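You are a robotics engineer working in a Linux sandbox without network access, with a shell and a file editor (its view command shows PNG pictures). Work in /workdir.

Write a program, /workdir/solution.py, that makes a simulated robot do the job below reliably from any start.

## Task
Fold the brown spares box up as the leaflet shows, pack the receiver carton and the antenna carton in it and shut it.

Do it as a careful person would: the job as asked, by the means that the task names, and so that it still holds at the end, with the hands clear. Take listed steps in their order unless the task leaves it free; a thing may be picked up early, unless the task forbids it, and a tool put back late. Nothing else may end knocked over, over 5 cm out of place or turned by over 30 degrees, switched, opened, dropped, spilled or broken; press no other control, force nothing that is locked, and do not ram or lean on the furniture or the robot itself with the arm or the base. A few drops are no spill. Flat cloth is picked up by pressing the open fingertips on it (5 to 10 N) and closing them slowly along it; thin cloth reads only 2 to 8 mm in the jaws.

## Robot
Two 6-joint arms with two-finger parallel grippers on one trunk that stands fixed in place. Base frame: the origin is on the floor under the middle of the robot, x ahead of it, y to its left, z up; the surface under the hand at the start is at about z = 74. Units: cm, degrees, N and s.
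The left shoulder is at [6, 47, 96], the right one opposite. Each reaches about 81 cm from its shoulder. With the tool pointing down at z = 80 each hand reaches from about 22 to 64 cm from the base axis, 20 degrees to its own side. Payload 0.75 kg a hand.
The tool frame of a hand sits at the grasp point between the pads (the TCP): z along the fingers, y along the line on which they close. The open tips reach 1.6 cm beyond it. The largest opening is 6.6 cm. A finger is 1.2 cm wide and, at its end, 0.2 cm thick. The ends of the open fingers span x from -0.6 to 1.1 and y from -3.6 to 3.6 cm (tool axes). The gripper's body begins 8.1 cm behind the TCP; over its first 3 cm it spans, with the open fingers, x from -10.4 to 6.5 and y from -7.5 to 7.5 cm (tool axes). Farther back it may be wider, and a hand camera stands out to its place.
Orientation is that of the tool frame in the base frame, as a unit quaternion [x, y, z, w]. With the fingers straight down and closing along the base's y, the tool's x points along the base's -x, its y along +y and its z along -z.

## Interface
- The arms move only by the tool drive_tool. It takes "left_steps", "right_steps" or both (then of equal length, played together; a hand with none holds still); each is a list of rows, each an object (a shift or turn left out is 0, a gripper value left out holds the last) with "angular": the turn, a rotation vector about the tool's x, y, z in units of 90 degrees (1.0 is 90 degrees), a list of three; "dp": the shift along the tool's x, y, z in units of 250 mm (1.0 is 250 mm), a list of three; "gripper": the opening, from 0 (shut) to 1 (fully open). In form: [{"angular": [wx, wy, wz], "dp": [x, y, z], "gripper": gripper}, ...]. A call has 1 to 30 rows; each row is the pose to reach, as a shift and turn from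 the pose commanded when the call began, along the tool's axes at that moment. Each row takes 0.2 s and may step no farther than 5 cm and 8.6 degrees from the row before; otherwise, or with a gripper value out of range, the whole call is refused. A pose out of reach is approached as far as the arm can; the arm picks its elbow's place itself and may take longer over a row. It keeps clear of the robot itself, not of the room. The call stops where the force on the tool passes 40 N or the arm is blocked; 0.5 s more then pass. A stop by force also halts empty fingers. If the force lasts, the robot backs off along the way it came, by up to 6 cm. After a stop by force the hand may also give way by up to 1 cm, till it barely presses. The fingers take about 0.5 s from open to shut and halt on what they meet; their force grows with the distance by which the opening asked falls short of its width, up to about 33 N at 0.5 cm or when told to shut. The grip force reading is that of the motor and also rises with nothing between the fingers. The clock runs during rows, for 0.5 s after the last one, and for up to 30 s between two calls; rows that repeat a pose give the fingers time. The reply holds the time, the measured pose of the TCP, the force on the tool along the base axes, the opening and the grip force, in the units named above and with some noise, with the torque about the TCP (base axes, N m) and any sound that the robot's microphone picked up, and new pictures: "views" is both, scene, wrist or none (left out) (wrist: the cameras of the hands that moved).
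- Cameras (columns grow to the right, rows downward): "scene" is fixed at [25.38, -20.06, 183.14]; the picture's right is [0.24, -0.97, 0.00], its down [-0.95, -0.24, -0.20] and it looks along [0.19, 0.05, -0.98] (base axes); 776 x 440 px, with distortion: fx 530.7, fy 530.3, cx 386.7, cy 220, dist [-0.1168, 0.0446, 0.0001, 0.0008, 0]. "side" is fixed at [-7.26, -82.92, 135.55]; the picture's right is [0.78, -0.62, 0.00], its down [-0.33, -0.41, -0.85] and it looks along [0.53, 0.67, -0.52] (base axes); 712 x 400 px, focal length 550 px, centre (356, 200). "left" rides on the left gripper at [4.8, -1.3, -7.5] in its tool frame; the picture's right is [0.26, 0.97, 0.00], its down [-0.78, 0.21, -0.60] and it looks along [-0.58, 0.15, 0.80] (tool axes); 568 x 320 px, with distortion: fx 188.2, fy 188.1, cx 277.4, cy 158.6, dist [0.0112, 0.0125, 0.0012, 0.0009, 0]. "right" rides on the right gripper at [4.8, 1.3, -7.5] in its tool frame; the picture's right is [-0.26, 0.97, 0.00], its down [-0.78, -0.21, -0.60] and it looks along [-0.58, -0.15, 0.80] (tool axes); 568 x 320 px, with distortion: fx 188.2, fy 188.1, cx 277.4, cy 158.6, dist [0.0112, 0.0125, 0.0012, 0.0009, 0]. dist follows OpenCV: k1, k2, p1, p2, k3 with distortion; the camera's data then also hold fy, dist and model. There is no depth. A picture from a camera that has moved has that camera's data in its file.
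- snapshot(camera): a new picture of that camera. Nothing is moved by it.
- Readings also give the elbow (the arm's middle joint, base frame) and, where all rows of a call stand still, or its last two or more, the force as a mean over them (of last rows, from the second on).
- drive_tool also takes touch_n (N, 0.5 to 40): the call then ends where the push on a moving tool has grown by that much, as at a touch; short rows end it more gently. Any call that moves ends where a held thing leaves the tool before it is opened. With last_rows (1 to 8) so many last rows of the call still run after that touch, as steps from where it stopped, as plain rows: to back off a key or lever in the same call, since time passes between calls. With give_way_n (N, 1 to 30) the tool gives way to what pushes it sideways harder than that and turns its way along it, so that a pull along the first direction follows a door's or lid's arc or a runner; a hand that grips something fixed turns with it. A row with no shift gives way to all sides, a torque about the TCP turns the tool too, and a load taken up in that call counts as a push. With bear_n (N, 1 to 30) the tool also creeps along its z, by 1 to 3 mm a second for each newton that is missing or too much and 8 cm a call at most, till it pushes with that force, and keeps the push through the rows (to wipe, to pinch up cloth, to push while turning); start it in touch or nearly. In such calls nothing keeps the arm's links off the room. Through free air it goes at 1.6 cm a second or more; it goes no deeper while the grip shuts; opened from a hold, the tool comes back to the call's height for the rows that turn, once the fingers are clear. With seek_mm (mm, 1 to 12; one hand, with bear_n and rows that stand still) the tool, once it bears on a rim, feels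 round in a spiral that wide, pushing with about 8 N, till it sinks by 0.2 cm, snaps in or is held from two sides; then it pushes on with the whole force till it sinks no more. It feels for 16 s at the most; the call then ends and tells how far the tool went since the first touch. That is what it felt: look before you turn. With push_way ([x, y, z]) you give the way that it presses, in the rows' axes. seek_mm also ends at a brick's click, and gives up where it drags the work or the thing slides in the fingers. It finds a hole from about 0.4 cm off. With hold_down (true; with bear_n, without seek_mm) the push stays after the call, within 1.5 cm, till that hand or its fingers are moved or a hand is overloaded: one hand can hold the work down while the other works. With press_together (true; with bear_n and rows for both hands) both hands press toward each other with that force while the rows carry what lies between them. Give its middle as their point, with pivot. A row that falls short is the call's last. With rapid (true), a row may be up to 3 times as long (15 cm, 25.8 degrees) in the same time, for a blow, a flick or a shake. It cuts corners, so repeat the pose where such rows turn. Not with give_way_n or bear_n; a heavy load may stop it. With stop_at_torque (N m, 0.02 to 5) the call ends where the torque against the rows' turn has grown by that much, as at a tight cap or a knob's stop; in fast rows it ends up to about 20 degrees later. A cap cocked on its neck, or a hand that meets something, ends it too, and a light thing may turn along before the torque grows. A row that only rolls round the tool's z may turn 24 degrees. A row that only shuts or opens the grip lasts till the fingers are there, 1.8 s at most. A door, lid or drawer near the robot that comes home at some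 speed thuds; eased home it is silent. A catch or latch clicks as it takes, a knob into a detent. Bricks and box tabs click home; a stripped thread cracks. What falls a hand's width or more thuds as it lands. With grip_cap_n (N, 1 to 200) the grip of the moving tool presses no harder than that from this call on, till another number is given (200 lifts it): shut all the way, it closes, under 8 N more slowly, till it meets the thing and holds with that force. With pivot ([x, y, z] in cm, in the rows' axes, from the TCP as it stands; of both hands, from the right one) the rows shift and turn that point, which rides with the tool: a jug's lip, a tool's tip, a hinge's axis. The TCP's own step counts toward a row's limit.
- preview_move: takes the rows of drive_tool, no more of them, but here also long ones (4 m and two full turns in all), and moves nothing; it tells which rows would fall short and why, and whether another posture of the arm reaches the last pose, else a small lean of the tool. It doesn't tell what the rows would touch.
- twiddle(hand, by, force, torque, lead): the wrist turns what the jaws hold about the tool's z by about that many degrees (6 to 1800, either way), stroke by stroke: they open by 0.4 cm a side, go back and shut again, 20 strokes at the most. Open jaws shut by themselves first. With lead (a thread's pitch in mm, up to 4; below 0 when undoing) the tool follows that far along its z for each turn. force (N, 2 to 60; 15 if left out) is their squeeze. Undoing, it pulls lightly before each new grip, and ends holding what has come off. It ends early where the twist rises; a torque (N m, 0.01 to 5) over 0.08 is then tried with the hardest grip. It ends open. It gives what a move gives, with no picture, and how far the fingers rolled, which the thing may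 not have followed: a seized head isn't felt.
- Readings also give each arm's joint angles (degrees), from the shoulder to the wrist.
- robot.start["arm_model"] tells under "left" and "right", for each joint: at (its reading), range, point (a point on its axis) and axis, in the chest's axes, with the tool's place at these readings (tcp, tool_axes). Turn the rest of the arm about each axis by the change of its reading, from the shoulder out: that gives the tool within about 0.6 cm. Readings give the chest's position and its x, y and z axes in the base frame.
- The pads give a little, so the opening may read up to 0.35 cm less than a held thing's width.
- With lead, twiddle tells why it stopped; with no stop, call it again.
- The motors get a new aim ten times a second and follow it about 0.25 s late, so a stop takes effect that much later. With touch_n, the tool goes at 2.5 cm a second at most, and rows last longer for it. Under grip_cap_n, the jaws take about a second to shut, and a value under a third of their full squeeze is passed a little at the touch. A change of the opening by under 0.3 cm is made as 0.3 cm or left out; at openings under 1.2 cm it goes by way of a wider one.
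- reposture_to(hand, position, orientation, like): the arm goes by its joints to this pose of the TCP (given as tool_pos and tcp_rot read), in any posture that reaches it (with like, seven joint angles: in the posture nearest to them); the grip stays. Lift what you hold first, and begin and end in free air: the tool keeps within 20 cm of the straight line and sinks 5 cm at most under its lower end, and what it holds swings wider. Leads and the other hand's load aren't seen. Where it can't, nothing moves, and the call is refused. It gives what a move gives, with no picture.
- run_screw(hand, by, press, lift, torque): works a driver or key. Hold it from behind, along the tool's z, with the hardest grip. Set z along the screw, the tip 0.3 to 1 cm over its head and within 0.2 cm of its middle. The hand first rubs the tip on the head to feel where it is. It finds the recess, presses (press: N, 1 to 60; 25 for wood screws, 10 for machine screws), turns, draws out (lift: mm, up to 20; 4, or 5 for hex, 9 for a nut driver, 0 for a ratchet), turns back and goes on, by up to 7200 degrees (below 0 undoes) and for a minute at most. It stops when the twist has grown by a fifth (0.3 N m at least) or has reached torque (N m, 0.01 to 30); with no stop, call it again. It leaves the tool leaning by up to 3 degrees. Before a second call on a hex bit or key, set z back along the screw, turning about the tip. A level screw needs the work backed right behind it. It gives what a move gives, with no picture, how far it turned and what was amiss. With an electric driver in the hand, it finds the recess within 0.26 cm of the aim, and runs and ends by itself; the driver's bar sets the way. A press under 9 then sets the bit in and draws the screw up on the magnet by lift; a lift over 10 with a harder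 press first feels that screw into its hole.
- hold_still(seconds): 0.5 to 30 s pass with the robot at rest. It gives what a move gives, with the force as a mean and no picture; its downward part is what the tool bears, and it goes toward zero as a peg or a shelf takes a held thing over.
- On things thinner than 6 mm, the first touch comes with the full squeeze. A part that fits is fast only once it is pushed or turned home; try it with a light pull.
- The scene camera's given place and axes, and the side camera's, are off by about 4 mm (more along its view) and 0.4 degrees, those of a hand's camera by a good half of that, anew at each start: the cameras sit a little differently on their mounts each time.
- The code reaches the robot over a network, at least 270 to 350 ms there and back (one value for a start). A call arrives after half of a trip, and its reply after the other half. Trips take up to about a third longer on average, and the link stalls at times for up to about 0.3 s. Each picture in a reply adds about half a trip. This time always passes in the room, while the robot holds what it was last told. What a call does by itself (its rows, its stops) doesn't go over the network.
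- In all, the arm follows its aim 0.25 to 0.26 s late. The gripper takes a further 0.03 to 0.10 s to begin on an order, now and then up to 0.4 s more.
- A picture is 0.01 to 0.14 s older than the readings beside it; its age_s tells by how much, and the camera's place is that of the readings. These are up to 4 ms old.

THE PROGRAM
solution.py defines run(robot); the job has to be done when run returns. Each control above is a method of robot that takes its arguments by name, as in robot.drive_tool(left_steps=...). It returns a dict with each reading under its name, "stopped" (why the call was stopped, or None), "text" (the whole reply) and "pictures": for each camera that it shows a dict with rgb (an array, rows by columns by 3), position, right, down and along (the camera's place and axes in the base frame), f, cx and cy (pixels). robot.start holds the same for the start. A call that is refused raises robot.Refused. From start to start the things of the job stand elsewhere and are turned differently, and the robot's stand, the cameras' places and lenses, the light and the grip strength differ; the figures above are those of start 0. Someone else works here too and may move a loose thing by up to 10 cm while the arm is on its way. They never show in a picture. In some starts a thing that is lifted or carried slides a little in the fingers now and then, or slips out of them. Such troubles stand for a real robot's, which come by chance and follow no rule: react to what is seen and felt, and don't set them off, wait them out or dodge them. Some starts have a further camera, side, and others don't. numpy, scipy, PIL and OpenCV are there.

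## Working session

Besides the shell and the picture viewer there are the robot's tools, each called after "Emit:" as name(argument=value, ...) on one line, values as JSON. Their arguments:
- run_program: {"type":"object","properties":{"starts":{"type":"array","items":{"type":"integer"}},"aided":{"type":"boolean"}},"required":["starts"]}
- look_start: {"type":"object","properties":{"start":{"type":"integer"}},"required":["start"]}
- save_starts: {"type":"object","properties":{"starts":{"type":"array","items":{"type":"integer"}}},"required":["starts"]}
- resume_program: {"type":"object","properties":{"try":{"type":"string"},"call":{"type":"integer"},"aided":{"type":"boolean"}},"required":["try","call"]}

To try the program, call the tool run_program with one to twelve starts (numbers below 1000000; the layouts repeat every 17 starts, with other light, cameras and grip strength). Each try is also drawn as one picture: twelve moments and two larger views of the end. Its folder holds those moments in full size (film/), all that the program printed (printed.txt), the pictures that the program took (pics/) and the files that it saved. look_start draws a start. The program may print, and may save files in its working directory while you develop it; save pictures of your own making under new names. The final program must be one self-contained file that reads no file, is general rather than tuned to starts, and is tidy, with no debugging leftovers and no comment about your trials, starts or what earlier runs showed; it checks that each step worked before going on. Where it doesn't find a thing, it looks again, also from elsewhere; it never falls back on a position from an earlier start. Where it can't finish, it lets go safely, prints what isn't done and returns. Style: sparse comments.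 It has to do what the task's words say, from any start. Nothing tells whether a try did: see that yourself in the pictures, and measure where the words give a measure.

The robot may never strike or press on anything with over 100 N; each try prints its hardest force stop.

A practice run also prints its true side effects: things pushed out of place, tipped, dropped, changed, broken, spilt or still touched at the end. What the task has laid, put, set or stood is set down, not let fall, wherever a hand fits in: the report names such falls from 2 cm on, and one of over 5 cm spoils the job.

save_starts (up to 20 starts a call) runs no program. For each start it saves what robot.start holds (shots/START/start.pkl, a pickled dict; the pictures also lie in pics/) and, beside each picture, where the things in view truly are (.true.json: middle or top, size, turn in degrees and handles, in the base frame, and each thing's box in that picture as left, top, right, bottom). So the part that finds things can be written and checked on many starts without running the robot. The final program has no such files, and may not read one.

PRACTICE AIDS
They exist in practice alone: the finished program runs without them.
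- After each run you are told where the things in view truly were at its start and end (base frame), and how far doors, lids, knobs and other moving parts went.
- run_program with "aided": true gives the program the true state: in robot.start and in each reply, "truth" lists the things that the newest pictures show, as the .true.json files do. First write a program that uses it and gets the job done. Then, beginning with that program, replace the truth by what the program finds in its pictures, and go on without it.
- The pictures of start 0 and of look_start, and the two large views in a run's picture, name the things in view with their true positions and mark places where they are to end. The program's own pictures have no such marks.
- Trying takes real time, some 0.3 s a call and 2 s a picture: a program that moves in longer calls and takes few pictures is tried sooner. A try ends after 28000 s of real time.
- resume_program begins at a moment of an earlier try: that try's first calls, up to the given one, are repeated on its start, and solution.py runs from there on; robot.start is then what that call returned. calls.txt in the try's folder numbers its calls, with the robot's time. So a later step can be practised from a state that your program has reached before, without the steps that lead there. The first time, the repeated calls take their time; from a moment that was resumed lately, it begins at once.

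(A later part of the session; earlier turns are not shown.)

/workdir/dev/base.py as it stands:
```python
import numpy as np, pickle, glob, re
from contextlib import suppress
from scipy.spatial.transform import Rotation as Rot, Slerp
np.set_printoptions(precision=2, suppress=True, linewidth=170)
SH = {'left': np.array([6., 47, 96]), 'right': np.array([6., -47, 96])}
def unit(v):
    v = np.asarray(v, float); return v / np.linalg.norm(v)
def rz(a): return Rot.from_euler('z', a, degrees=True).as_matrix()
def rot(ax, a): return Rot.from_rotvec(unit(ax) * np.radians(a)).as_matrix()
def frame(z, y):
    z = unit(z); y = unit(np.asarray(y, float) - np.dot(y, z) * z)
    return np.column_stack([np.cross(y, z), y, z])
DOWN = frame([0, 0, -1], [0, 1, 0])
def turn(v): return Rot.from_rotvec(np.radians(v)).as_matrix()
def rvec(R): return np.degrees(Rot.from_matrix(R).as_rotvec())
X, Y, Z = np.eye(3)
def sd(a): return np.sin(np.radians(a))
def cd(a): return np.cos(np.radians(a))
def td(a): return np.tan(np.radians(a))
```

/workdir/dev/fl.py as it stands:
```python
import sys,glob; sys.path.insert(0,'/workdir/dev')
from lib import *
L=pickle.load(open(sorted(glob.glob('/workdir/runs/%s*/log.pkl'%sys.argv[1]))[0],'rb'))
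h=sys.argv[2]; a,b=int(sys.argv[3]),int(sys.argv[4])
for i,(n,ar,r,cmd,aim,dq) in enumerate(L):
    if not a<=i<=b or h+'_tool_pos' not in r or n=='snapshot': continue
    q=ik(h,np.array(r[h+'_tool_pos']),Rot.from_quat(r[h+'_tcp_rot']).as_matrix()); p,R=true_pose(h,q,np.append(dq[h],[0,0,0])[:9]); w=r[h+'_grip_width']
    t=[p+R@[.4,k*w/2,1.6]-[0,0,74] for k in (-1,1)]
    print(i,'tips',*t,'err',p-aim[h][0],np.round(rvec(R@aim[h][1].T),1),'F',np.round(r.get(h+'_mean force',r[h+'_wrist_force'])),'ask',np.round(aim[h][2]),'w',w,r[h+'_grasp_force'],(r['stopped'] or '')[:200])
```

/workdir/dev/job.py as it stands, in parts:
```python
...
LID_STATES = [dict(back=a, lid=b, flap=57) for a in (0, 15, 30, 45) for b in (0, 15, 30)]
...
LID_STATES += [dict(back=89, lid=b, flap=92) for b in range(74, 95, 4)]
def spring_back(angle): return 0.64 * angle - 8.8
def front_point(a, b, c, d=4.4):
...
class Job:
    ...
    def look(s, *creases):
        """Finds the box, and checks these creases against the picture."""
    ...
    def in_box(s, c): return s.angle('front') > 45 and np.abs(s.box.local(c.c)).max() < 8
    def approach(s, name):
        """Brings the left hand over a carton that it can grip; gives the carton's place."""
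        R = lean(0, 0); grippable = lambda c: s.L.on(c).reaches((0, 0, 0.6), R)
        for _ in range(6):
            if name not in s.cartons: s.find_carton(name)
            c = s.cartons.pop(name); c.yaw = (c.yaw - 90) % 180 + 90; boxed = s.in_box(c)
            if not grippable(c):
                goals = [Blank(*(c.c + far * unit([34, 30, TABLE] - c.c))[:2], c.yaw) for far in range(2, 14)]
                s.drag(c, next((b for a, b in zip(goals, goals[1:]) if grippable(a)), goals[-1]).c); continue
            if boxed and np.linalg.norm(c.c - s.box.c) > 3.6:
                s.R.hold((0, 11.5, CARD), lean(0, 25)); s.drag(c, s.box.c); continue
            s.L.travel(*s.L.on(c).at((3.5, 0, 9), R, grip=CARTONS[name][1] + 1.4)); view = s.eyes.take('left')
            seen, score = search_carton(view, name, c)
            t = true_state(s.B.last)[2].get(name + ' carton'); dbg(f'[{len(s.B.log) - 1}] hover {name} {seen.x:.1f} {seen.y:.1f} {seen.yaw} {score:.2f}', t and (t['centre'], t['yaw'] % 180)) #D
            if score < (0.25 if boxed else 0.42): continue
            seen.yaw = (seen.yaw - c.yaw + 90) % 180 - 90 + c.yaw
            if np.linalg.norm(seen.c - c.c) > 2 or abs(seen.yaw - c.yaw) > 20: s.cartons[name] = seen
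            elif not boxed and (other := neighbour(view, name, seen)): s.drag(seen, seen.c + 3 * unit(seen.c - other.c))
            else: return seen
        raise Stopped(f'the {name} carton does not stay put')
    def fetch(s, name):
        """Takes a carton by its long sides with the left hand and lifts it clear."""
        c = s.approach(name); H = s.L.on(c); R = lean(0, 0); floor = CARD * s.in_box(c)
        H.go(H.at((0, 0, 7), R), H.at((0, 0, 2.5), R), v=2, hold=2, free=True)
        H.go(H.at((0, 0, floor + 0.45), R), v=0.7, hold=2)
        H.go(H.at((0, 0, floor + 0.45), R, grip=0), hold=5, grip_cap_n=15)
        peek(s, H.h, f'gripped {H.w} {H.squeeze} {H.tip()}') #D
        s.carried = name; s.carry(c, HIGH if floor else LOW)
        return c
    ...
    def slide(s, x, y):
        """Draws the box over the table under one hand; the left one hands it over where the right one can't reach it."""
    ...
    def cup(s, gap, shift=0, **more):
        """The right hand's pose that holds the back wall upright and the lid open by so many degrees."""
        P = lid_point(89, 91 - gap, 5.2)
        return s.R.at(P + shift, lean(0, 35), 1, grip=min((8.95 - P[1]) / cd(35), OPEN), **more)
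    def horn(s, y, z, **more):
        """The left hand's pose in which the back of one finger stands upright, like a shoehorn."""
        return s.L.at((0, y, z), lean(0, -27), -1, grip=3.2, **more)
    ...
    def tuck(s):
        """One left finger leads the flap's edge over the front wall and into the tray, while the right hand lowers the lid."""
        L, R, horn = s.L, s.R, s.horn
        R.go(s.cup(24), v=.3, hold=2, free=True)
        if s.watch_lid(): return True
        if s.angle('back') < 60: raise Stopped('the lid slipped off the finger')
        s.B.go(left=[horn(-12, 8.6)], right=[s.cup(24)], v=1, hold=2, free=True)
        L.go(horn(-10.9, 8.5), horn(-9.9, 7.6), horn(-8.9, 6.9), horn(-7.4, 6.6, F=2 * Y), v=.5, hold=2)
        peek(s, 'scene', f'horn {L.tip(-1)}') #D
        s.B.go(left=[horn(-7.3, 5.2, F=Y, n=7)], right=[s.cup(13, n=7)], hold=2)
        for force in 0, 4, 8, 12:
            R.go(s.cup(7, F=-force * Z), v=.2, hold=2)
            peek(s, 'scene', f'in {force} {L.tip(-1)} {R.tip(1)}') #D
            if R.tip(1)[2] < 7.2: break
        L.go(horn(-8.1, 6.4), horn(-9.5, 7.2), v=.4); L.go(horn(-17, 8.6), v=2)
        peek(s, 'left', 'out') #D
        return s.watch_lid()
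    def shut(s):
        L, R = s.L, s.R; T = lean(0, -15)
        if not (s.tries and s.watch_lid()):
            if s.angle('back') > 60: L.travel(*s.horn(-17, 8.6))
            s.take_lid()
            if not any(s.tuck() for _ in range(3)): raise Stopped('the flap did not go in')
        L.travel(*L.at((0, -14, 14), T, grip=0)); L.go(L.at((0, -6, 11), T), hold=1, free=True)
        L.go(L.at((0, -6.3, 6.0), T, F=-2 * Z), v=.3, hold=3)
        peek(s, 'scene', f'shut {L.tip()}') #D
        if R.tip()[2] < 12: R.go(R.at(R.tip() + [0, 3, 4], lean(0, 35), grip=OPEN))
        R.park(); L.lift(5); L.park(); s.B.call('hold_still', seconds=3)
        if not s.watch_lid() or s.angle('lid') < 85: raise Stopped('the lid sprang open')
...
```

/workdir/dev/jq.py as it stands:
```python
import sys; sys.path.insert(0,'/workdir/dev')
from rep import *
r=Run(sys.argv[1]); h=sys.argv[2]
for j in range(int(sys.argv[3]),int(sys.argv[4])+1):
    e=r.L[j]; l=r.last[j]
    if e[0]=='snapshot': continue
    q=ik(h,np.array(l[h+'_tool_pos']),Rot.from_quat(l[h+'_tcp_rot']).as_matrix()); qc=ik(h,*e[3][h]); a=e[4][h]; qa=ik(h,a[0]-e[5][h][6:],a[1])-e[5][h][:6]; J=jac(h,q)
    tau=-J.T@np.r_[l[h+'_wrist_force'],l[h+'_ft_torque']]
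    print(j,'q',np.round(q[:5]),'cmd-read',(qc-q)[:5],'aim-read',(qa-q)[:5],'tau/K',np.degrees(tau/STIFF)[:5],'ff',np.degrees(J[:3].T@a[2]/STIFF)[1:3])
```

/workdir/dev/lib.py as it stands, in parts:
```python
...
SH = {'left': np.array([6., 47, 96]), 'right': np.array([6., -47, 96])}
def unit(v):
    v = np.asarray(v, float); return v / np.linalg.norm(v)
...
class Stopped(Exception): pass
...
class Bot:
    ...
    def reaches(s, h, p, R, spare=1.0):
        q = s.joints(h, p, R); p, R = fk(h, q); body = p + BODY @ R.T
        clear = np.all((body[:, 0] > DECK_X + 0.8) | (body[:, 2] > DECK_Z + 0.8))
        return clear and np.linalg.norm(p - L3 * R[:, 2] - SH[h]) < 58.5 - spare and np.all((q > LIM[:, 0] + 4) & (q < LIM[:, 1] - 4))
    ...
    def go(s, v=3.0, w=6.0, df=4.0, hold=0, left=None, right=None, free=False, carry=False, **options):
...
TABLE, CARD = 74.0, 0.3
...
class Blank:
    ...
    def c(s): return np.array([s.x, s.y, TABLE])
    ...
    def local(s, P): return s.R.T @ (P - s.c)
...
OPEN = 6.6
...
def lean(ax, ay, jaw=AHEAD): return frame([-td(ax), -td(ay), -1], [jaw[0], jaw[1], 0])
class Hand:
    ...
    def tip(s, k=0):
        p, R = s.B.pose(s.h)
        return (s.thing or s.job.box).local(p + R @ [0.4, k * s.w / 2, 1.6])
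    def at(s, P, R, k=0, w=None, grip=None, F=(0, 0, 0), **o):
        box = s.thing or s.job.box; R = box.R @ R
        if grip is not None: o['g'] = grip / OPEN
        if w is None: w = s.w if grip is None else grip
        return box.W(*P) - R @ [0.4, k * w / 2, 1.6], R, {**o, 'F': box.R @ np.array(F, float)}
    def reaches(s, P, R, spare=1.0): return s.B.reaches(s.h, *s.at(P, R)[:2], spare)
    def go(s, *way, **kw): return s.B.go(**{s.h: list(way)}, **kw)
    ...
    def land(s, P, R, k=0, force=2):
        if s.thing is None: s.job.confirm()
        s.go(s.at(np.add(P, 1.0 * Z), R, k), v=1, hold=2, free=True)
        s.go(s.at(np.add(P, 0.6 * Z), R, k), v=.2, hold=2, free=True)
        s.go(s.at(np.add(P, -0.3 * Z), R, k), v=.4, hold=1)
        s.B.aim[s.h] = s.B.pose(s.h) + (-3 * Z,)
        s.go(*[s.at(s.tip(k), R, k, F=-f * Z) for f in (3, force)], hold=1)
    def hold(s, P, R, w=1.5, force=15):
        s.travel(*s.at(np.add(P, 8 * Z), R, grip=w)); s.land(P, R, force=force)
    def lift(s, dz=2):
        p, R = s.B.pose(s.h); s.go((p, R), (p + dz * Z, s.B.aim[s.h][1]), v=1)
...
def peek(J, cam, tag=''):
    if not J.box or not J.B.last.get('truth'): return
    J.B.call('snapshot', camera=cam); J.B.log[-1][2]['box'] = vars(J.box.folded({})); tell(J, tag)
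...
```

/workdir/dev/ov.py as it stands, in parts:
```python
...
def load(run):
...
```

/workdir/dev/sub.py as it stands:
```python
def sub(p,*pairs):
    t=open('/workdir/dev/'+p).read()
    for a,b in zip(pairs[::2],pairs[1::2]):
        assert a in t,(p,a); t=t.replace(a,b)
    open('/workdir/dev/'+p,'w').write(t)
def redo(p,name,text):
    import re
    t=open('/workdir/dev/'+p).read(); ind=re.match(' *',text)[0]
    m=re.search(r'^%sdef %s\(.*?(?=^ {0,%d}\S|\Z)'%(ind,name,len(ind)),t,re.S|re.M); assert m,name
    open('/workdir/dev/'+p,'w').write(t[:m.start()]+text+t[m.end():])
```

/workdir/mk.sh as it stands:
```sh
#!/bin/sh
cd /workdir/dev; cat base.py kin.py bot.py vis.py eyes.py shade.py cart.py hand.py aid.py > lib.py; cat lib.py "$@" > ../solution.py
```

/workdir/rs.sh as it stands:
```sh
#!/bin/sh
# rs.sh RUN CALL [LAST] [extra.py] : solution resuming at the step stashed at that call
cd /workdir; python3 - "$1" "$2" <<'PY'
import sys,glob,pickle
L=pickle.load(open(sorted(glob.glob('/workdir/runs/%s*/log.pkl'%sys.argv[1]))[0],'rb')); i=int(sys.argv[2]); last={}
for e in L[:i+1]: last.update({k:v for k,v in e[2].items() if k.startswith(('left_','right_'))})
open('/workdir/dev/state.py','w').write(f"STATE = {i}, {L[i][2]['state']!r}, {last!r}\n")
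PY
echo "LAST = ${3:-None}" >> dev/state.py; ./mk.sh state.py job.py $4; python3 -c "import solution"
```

```bash
cd /workdir && python3 - <<'E'
import sys; sys.path.insert(0,'/workdir/dev')
from sub import sub, redo
redo('job.py','slide','''    def slide(s, x, y):
        """Draws the box over the table under the right hand; the left one helps out where the right one can't reach it."""
        for _ in range(4):
            way = s.box.local([x, y, TABLE])
            if np.linalg.norm(way) < 1.2: break
            holds = [(s.R, (0, 3, CARD), lean(0, 10)), (s.L, (0, -1.5, CARD), lean(0, -10)), (s.R, (0, 3, CARD) + 4 * unit(way), lean(0, 10))]
            H, P, R = next((hold for hold in holds if hold[0].reaches(*hold[1:], 0)), holds[-1])
            H.hold(P, R, 1.5, 8)
            P = H.tip(); s.box.x, s.box.y = x, (y if H is s.R else max(y, 0))
            for _ in range(2): H.go(H.at(P, R, F=-8 * Z), v=1.2, hold=2, free=True)
            s.look()
''')
E
./rs.sh 064_start27 676; python3 dev/brief.py 064_start38 'receiver carton aside' 'lay the' | cut -c1-200;  python3 dev/fl.py 064_start38 left 40 60
```

```text
#### /workdir/runs/064_start38
== [26] put the receiver carton aside
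[27] scene receiver 35.0 8.5 51 0.85
[29] hover receiver 35.0 8.2 51 0.85 ([34.9, 8.1, 74.8], 51.0)
== [43] put the antenna carton aside
[45] scene antenna 45.2 5.0 84 0.76
  [46] NOTE ['left hand : row 20 (row 20: the arm is stretched; short by 1.9 cm and 3.0 degrees)']
[48] hover antenna 45.0 5.2 84 0.75 ([45.0, 4.9, 74.8], 84.0)
!! [53] the antenna carton is not in the jaws
[54] 
[59] look 0.67 (47.3,-31.6,166) 
  believed {}
[60] scene antenna 39.8 8.5 81 0.77
[63] hover antenna 39.5 8.8 81 0.57 ([39.7, 8.4, 74.8], 81.0)
41 tips [31.37 50.07  0.52] [31.31 55.93  0.51] err [-0.15  0.    0.07] [-0.1  0.2  0.6] F [-1. -0. -4.] ask [0. 0. 0.] w 5.86 0.1 
42 tips [31.74 50.19  2.51] [31.7  56.05  2.53] err [0.21 0.12 0.07] [ 0.1 -0.4  0.4] F [ 0. -1. -4.] ask [0. 0. 0.] w 5.86 0.0 
43 tips [31.5  50.32  9.54] [31.49 56.18  9.55] err [-0.01  0.25  0.1 ] [ 0.1 -0.3  0. ] F [ 0.  0. -4.] ask [0. 0. 0.] w 5.86 0.0 
44 tips [27.6  39.03 26.29] [27.56 44.89 26.32] err [-0.03 -0.05 -0.09] [ 0.3 -0.2  0.4] F [ 0.  1. -3.] ask [0. 0. 0.] w 5.86 0.1 
46 tips [49.7   3.81 15.05] [44.    5.18 15.06] err [2.01 2.95 6.06] [ 0.7  0.  -7.5] F [ 0. -1.  1.] ask [0. 0. 0.] w 5.86 0.1 
47 tips [47.27  1.51  8.09] [41.76  2.1   8.17] err [-0.35  0.25 -0.86] [ 1.1  0.7 -0.2] F [ 11. -13.  -2.] ask [0. 0. 0.] w 5.54 0.1 
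49 tips [48.12  4.96  3.  ] [42.61  5.49  2.96] err [ 0.35 -0.01  0.48] [-0.4 -0.4  0.5] F [ 0. -1.  2.] ask [0. 0. 0.] w 5.54 0.1 
50 tips [48.38  5.05  1.73] [42.87  5.59  1.63] err [0.6  0.1  1.22] [-1.  -0.9  0.3] F [-2.  3. 11.] ask [0. 0. 0.] w 5.54 0.0 
51 tips [45.17  5.72  0.26] [45.17  5.72  0.26] err [ 0.18  0.47 -0.19] [-0.   0.2  0.1] F [-1.  1.  3.] ask [0. 0. 0.] w 0.0 10.2 
53 tips [45.16  5.78  2.32] [45.16  5.78  2.32] err [ 0.17  0.53 -0.28] [0.  0.3 0.1] F [ 6. -6. -3.] ask [0. 0. 0.] w 0.0 9.8 
55 tips [44.92  5.88  2.08] [44.92  5.88  2.08] err [-0.24  0.1  -0.25] [0.1 0.2 0. ] F [ 9. -9. -3.] ask [0. 0. 0.] w 0.0 10.0 
56 tips [44.63  6.    3.68] [44.63  6.    3.68] err [-0.27  0.11 -0.39] [0.3 0.7 0. ] F [ 4. -3. -4.] ask [0. 0. 0.] w 0.0 10.2 
57 tips [44.78  5.86  9.94] [44.78  5.86  9.94] err [-0.16 -0.01 -0.14] [-0.1  0.3 -0.1] F [ 0. -1. -4.] ask [0. 0. 0.] w 0.0 10.0 
58 tips [27.32 41.66 26.17] [27.32 41.66 26.17] err [-0.3  -0.3  -0.22] [-1.2 -0.8  0. ] F [ 4. -2.  2.] ask [0. 0. 0.] w 0.0 10.2 
```

Emit:
resume_program(try="runs/064_start27", call=676, aided=true)

```text
start 27: the program ran to its end; ended at 1703 s after 48 calls; force stops 0; side effects: none; picture: runs/065_start27/film.png
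truly, at the start (base frame, cm): brown spares box middle [40.5, 1.7, 74.1], turned 164.0 degrees; receiver carton middle [33.3, 29.1, 74.8], turned -5.0 degrees; brown spares box inside top [40.5, 1.6, 74.3], turned 164.0 degrees; antenna carton middle [49.5, 29.9, 74.8], turned -103.0 degrees; orange t-shirt middle [48.3, -67.2, 78.0], its own corners (two of the hem, then the upper outer ends) [[49.3, -55.5, 74.2], [50.2, -68.3, 74.2], [37.9, -57.1, 74.2], [55.4, -59.9, 74.1]], the middle of its top edge [45.9, -80.6, 74.5], 13% lying open; brown spares box inner wall middle [45.5, 18.9, 74.1], turned to 0.0 degrees (shut 90.0, open 0.0); brown spares box right front ear middle [33.1, 15.6, 74.1], turned to -0.0 degrees (shut 90.0, open 0.0); brown spares box wall top middle [44.6, 15.9, 74.1], turned to -0.0 degrees (shut 90.0, open 0.0); brown spares box lid flap middle [31.4, -30.0, 74.1], turned to 0.0 degrees (shut 90.0, open 0.0); grey cell spacer middle [54.0, 48.5, 75.0], turned -90.0 degrees; brown spares box front wall middle [43.7, 12.8, 74.1], turned to -0.0 degrees (shut 90.0, open 0.0); blue pack lid middle [62.7, 48.5, 75.7], turned -90.0 degrees; brown spares box left lid wing middle [43.8, -23.0, 74.1], turned to 0.0 degrees (shut 90.0, open 0.0); brown spares box left front ear middle [54.2, 9.5, 74.1], turned to -0.0 degrees (shut 90.0, open 0.0); brown spares box right side middle [29.9, 4.8, 74.1], turned to -0.0 degrees (shut 90.0, open 0.0)
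truly, at the end (base frame, cm): brown spares box middle [38.0, 7.8, 74.1], turned 179.0 degrees; receiver carton middle [37.5, 4.6, 75.1], turned -1.0 degrees; brown spares box inside top [38.0, 7.6, 74.3], turned 179.0 degrees; antenna carton middle [37.5, 10.6, 75.1], turned 178.0 degrees; brown spares box wall top middle [38.2, 16.1, 79.9], turned to 87.7 degrees (shut 90.0, open 0.0); brown spares box right front ear middle [33.0, 16.2, 77.0], turned to 89.6 degrees (shut 90.0, open 0.0); brown spares box front wall middle [38.2, 16.4, 77.0], turned to 89.5 degrees (shut 90.0, open 0.0); brown spares box inner wall middle [38.2, 15.7, 77.1], turned to 91.6 degrees (shut 90.0, open 0.0); orange t-shirt middle [48.3, -67.2, 78.0], its own corners (two of the hem, then the upper outer ends) [[49.3, -55.5, 74.2], [50.2, -68.3, 74.2], [37.9, -57.1, 74.2], [55.4, -59.9, 74.1]], the middle of its top edge [45.9, -80.6, 74.5], 13% lying open; brown spares box lid flap middle [38.2, 15.3, 76.9], turned to 85.7 degrees (shut 90.0, open 0.0); grey cell spacer middle [54.0, 48.5, 75.0], turned -90.0 degrees; brown spares box left front ear middle [43.5, 16.0, 77.0], turned to 89.6 degrees (shut 90.0, open 0.0); brown spares box right side middle [29.9, 8.0, 77.0], turned to 89.6 degrees (shut 90.0, open 0.0); brown spares box right lid wing middle [30.3, 7.5, 77.3], turned to 89.4 degrees (shut 90.0, open 0.0); brown spares box lid middle [38.0, 7.0, 79.6], turned to 94.2 degrees (shut 90.0, open 0.0); blue pack lid middle [62.7, 48.5, 75.7], turned -90.0 degrees
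truly, parts that move: brown spares box inner wall turns from 90 (shut) to 0 (open) degrees: 0 at the start, 0 to 106.6 on the way, 91.6 at the end; brown spares box right front ear turns from 90 (shut) to 0 (open) degrees: -0 at the start, -3.1 to 149.2 on the way, 89.6 at the end; brown spares box wall top turns from 90 (shut) to 0 (open) degrees: -0 at the start, -0.1 to 97.4 on the way, 87.7 at the end; brown spares box lid flap turns from 90 (shut) to 0 (open) degrees: 0 at the start, 0 to 110.6 on the way, 85.7 at the end; brown spares box front wall turns from 90 (shut) to 0 (open) degrees: -0 at the start, -0.2 to 90.5 on the way, 89.5 at the end; brown spares box left lid wing turns from 90 (shut) to 0 (open) degrees: 0 at the start, 0 to 161.7 on the way, 88.2 at the end; brown spares box left front ear turns from 90 (shut) to 0 (open) degrees: -0 at the start, -0.1 to 143.3 on the way, 89.6 at the end; brown spares box right side turns from 90 (shut) to 0 (open) degrees: -0 at the start, -0 to 136.1 on the way, 89.6 at the end
```

```bash
cd /workdir; python3 dev/brief.py 065 | cut -c1-200; python3 dev/fl.py 065 right 697 725 | cut -c1-150; python3 dev/fl.py 064_start38 left 44 50; python3 dev/jq.py 064_start38 left 44 50; python3 - <<'E'
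import pickle
L=pickle.load(open('/workdir/runs/064_start38/log.pkl','rb'))
for i in (46,47,49): print(i,len(L[i][1]['left_steps']),L[i][2]['text'][:900])
print(L[47][5]['left'])
E
```

```text
#### /workdir/runs/065_start27
== [676] shut the lid
[687] up (38.7,8.8,178) d(0.2,-0.4,-0) SN=89 SF=89 ENf=90 EFf=90 fro=90 top=87 inn=92 bac=89 lid=13 WN=90 WF=88 fla=70
[689] rest (38.7,8.8,178) d(0.2,-0.4,-0) EFb=90 fla=55
[692] up (38.7,8.8,178) d(0.2,-0.4,-0) 
[694] bent (38.7,8.8,178) d(0.2,-0.4,-0) ENb=90 lid=28
[700] watch 89 66 62 in by -65 (38.7,9.0,178) d(0.2,-0.4,-0) lid=63 fla=53
[703] horn [-0.15 -7.62 6.48] (38.9,9.1,178) d(0.0,-0.6,-0) fla=102
[706] in 0 [-0.2 -7.15 5.24] [-0.22 3.4 7.52] (38.9,9.2,178) d(0.0,-0.7,-0) lid=71 fla=111
[708] in 4 [-0.1 -7.23 5.09] [-0.19 3.5 7.2 ] (38.9,9.2,178) d(0.0,-0.7,-0) bac=88 lid=76 fla=108
[710] in 8 [-0.09 -7.25 5.04] [-0.14 3.81 6.65] (38.9,8.9,178) d(0.0,-0.4,-0) lid=84 fla=103
[713] out (38.5,8.7,179) d(0.4,-0.1,1) lid=94 fla=86
[714] watch 89 94 92 in by 125 (38.5,8.7,179) d(0.3,-0.5,0) 
[718] shut [ 0.33 -6.22 5.94] (38.5,8.7,179) d(0.3,-0.5,0) 
[724] watch 89 94 92 in by 117 (38.0,7.8,179) d(0.3,-0.5,-0) 
697 tips [38.48 -0.23  5.23] [38.66  4.45  8.57] err [-0.17  0.31  0.11] [ 0.4  0.2 -0.4] F [-5. -4.  4.] ask [0. 0. 0.] w 5.75 0.5 
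698 tips [38.47 -0.2   5.25] [38.65  4.48  8.59] err [-0.18  0.34  0.13] [ 0.4  0.2 -0.4] F [-4. -5.  4.] ask [0. 0. 0.] w 5.75 0.1 
699 tips [38.42 -0.36  4.65] [38.54  4.61  8.15] err [-0.25  0.26 -0.  ] [0.2 0.2 0.4] F [-5. -5.  4.] ask [0. 0. 0.] w 6.08 0.8 
701 tips [38.54 -0.5   4.49] [38.63  4.48  7.92] err [-0.12 -0.04 -0.19] [-0.4 -0.2  0.6] F [-5. -5.  3.] ask [0. 0. 0.] w 6.05 0.6 
702 tips [38.7  -0.43  4.62] [38.78  4.55  8.06] err [ 0.03  0.03 -0.05] [-0.4 -0.3  0.6] F [-4. -6.  7.] ask [0. 0. 0.] w 6.05 0.5 
704 tips [38.78 -0.17  4.12] [38.98  5.02  7.83] err [0.15 0.19 0.62] [ 0.6 -0.1 -0.4] F [-5. -7.  8.] ask [0. 0. 0.] w 6.38 1.1 
705 tips [38.84 -0.04  3.78] [39.03  5.14  7.52] err [0.2  0.26 0.87] [ 0.8 -0.2 -0.4] F [-5. -5.  9.] ask [0. 0. 0.] w 6.4 1.7 
707 tips [38.83 -0.18  3.48] [39.    5.04  7.2 ] err [0.18 0.15 0.56] [ 0.5 -0.3 -0.3] F [-2. -3. 11.] ask [ 0.  0. -4.] w 6.42 2.2 
709 tips [38.74 -0.54  2.95] [38.94  4.73  6.65] err [ 0.11 -0.18  0.03] [ 0.   0.  -0.4] F [ 2.  1. 11.] ask [ 0.  0. -8.] w 6.45 2.9 
711 tips [38.33 -0.85  2.12] [38.55  4.44  5.71] err [-0.27 -0.46 -0.85] [-0.8  0.6 -0.2] F [1. 3. 5.] ask [ 0.  0. -8.] w 6.4 2.4 
712 tips [38.32 -0.88  2.07] [38.54  4.43  5.68] err [-0.28 -0.48 -0.89] [-0.8  0.6 -0.2] F [1. 2. 7.] ask [ 0.  0. -8.] w 6.42 1.9 
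715 tips [38.3  -0.89  2.07] [38.52  4.42  5.68] err [-0.3  -0.49 -0.89] [-0.8  0.6 -0.2] F [1. 1. 8.] ask [ 0.  0. -8.] w 6.42 2.8 
716 tips [38.3  -0.89  2.07] [38.52  4.42  5.68] err [-0.3  -0.49 -0.89] [-0.8  0.6 -0.2] F [1. 2. 8.] ask [ 0.  0. -8.] w 6.42 3.1 
717 tips [38.29 -0.89  2.07] [38.51  4.42  5.68] err [-0.31 -0.49 -0.89] [-0.8  0.6 -0.2] F [1. 1. 8.] ask [ 0.  0. -8.] w 6.42 1.9 
719 tips [38.24 -4.19  5.37] [38.47  1.05  8.95] err [ 0.02 -0.32 -0.71] [-0.7  1.1 -0.8] F [ 5.  7. -4.] ask [0. 0. 0.] w 6.35 0.0 
720 tips [ 27.12 -49.33  26.34] [ 27.14 -42.98  26.41] err [-0.46 -0.18 -0.03] [ 0.6  0.3 -0.2] F [5. 1. 2.] ask [0. 0. 0.] w 6.35 0.0 
721 tips [ 27.09 -49.34  26.32] [ 27.11 -42.99  26.39] err [-0.49 -0.19 -0.05] [ 0.6  0.3 -0.2] F [5. 1. 2.] ask [0. 0. 0.] w 6.35 0.0 
722 tips [ 27.05 -49.37  26.31] [ 27.08 -43.02  26.38] err [-0.52 -0.22 -0.06] [ 0.6  0.5 -0.2] F [4. 1. 1.] ask [0. 0. 0.] w 6.35 0.1 
723 tips [ 27.03 -49.38  26.29] [ 27.06 -43.03  26.36] err [-0.54 -0.23 -0.08] [ 0.6  0.5 -0.2] F [3. 1. 1.] ask [0. 0. 0.] w 6.35 0.0 
44 tips [27.6  39.03 26.29] [27.56 44.89 26.32] err [-0.03 -0.05 -0.09] [ 0.3 -0.2  0.4] F [ 0.  1. -3.] ask [0. 0. 0.] w 5.86 0.1 
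46 tips [49.7   3.81 15.05] [44.    5.18 15.06] err [2.01 2.95 6.06] [ 0.7  0.  -7.5] F [ 0. -1.  1.] ask [0. 0. 0.] w 5.86 0.1 
47 tips [47.27  1.51  8.09] [41.76  2.1   8.17] err [-0.35  0.25 -0.86] [ 1.1  0.7 -0.2] F [ 11. -13.  -2.] ask [0. 0. 0.] w 5.54 0.1 
49 tips [48.12  4.96  3.  ] [42.61  5.49  2.96] err [ 0.35 -0.01  0.48] [-0.4 -0.4  0.5] F [ 0. -1.  2.] ask [0. 0. 0.] w 5.54 0.1 
50 tips [48.38  5.05  1.73] [42.87  5.59  1.63] err [0.6  0.1  1.22] [-1.  -0.9  0.3] F [-2.  3. 11.] ask [0. 0. 0.] w 5.54 0.0 
44 q [ 14. -26. 123.  -2.  82.] cmd-read [-0.26 -0.46 -0.69  0.12  0.37] aim-read [-0.46  0.06 -0.23  0.37  0.25] tau/K [ 0.14 -0.17 -0.25  0.13  0.09] ff [0. 0.]
46 q [ 47.  62.  17.  -3. 101.] cmd-read [  3.4    0.12  10.83   0.28 -11.65] aim-read [  3.2    0.64  10.37   0.53 -11.53] tau/K [-0.26  0.18  0.12 -0.08  0.07] ff [0. 0.]
47 q [50. 63. 29. -2. 89.] cmd-read [ 0.05 -0.74 -0.76 -0.1   0.05] aim-read [-0.15 -0.22 -1.22  0.15  0.17] tau/K [-0.25  0.39  0.9  -0.04  2.16] ff [0. 0.]
49 q [47. 56. 52. -2. 70.] cmd-read [ 0.04  0.79  0.89 -0.23 -0.27] aim-read [ 0.24  0.27  0.43  0.02 -0.15] tau/K [-0.21  0.36  0.28 -0.07  0.14] ff [0. 0.]
50 q [47. 57. 53. -2. 68.] cmd-read [ 0.34  2.08 -0.2  -0.35  0.33] aim-read [ 0.54  1.56 -0.66 -0.1   0.45] tau/K [ 0.34  1.01  0.16 -0.05 -0.92] ff [0. 0.]
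46 24 clock: 128.9
left_tool_pos: [46.83, 4.58, 90.53]
left_tcp_rot: [-0.617, 0.787, -0.001, 0.022]
left_wrist_force: [0.5, -1.1, 1.4]
left_ft_torque: [0.07, 0.09, -0.1]
left_grip_width: 5.86
left_grasp_force: 0.1
left_joint angles: [46.9, 62.6, 0.0, 16.0, -2.4, 101.2, 122.6]
left_elbow: [26.08, 25.51, 104.5]
left hand out of reach, approached as far as the arm can: row 20 (row 20: the arm is stretched; short by 1.9 cm and 3.0 degrees)
right_tool_pos: [27.57, -46.35, 101.83]
right_tcp_rot: [0.002, 1.0, 0.002, 0.005]
right_wrist_force: [0.2, 0.3, 0.0]
right_ft_torque: [0.01, 0.0, -0.05]
right_grip_width: 6.59
right_grasp_force: 0.1
right_joint angles: [1.6, -27.2, 0.0, 124.1, 0.1, 82.5, 1.8]
right_elbow: [-2.4, -47.19, 125.4]
left joints allow a turn about the tool's z of: [290.0, -50.0]
chest position: [0.01, 0.0, 95.99]
chest axes: [[1.0, 0.0, 0.0], [0.0, 1.0, 0.0], [0.0, 0.0, 1.0]]
47 5 clock: 130.8
left_tool_pos: [44.46, 1.88, 83.6]
left_tcp_rot: [-0.663, 0.748, 0.003, 0.019]
left_wrist_force: [11.5, -14.1, -0.8]
left_mean force: [10.84, -13.01, -1.85]
left_ft_torque: [0.04, 0.06, -0.08]
left_grip_width: 5.54
left_grasp_force: 0.1
left_joint angles: [50.3, 63.1, 0.0, 28.2, -2.1, 89.1, 133.3]
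left_elbow: [24.8, 24.41, 104.3]
right_tool_pos: [27.57, -46.35, 101.84]
right_tcp_rot: [0.002, 1.0, 0.002, 0.005]
right_wrist_force: [0.2, 0.4, 0.2]
right_mean force: [0.05, 0.21, 0.13]
right_ft_torque: [0.0, 0.02, 0.0]
right_grip_width: 6.59
right_grasp_force: 0.1
right_joint angles: [1.6, -27.2, 0.0, 124.1, 0.1, 82.5, 1.8]
right_elbow: [-2.4, -47.19, 125.4]
left joints allow a turn about the tool's z of: [300.0, -40.0]
chest position: [0.01, 0.0, 95.99]
chest axes: [[1.0, 0.0, 0.0], [0.0, 1.0, 0.0], [0.0, 0.0, 1.0]]
49 8 clock: 139.5
left_tool_pos: [45.26, 5.35, 78.45]
left_tcp_rot: [-0.664, 0.748, -0.012, 0.017]
left_wrist_force: [0.6, -1.5, 2.4]
left_mean force: [0.33, -1.06, 2.34]
left_ft_torque: [0.07, 0.03, 0.07]
left_grip_width: 5.54
left_grasp_force: 0.1
left_joint angles: [47.3, 56.1, 0.0, 52.1, -1.9, 70.3, 131.1]
left_elbow: [25.08, 26.18, 107.79]
right_tool_pos: [27.57, -46.35, 101.84]
right_tcp_rot: [0.002, 1.0, 0.002, 0.005]
right_wrist_force: [-0.7, -0.1, -0.3]
right_mean force: [0.09, 0.2, -0.16]
right_ft_torque: [-0.01, -0.01, -0.08]
right_grip_width: 6.59
right_grasp_force: 0.0
right_joint angles: [1.6, -27.2, 0.0, 124.1, 0.1, 82.5, 1.8]
right_elbow: [-2.4, -47.19, 125.4]
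left joints allow a turn about the tool's z of: [300.0, -40.0]
chest position: [0.01, 0.0, 95.99]
chest axes: [[1.0, 0.0, 0.0], [0.0, 1.0, 0.0], [0.0, 0.0, 1.0]]
[-0.55243969 -0.03371029 -0.06143084  2.01719202  0.95057748  0.1101966
  0.41771919  0.14263088  0.07984398]
```

```bash
cd /workdir && python3 - <<'E'
import sys; sys.path.insert(0,'/workdir/dev')
from sub import sub, redo
sub('job.py', """c = s.cartons.pop(name); c.yaw = (c.yaw - 90) % 180 + 90; boxed = s.in_box(c)""",
"""c = s.cartons.pop(name); boxed = s.in_box(c); x, y, _ = c.c - SH['left']
            c.yaw = nearest_yaw(c.yaw, 180 + np.degrees(np.arctan2(y, x)))""",
"seen.yaw = (seen.yaw - c.yaw + 90) % 180 - 90 + c.yaw", "seen.yaw = nearest_yaw(seen.yaw, c.yaw)",
"def spring_back(angle)", "def nearest_yaw(yaw, to): return (yaw - to + 90) % 180 - 90 + to\ndef spring_back(angle)",
"""        H.go(H.at((0, 0, 7), R), H.at((0, 0, 2.5), R), v=2, hold=2, free=True)
        H.go(H.at((0, 0, floor + 0.45), R), v=0.7, hold=2)
""", """        H.go(H.at((0, 0, 7), R), H.at((0, 0, 3.2), R), v=2, hold=1, free=True)
        H.go(H.at((0, 0, 2.4), R), v=0.7, hold=2, free=True)
        H.go(H.at((0, 0, floor + 0.45), R), v=0.7, hold=2)
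        if H.tip()[2] > floor + 1.2: raise Stopped(f'a finger came down on the {name} carton')
""",
"for force in 0, 4, 8, 12:\n            R.go(s.cup(7", "for force in range(0, 13, 3):\n            R.go(s.cup(7", "R.tip(1)[2] < 7.2", "R.tip(1)[2] < 7.3",
"        if R.tip()[2] < 12: R.go(R.at(R.tip() + [0, 3, 4], lean(0, 35), grip=OPEN))", "        if R.tip()[2] < 12: R.lift(0.7); R.go(R.at(R.tip() + [0, 3, 4], lean(0, 35), grip=OPEN))",
"""        L.go(horn(-8.1, 6.4), horn(-9.5, 7.2), v=.4); L.go(horn(-17, 8.6), v=2)
        peek(s, 'left', 'out') #D
""", """        L.go(horn(-8.1, 6.4), horn(-9.5, 7.2), v=.4); L.go(horn(-17, 8.6), v=2)
""")
E
./mk.sh job.py; python3 -c "import solution"
```

```text
(no output)
```

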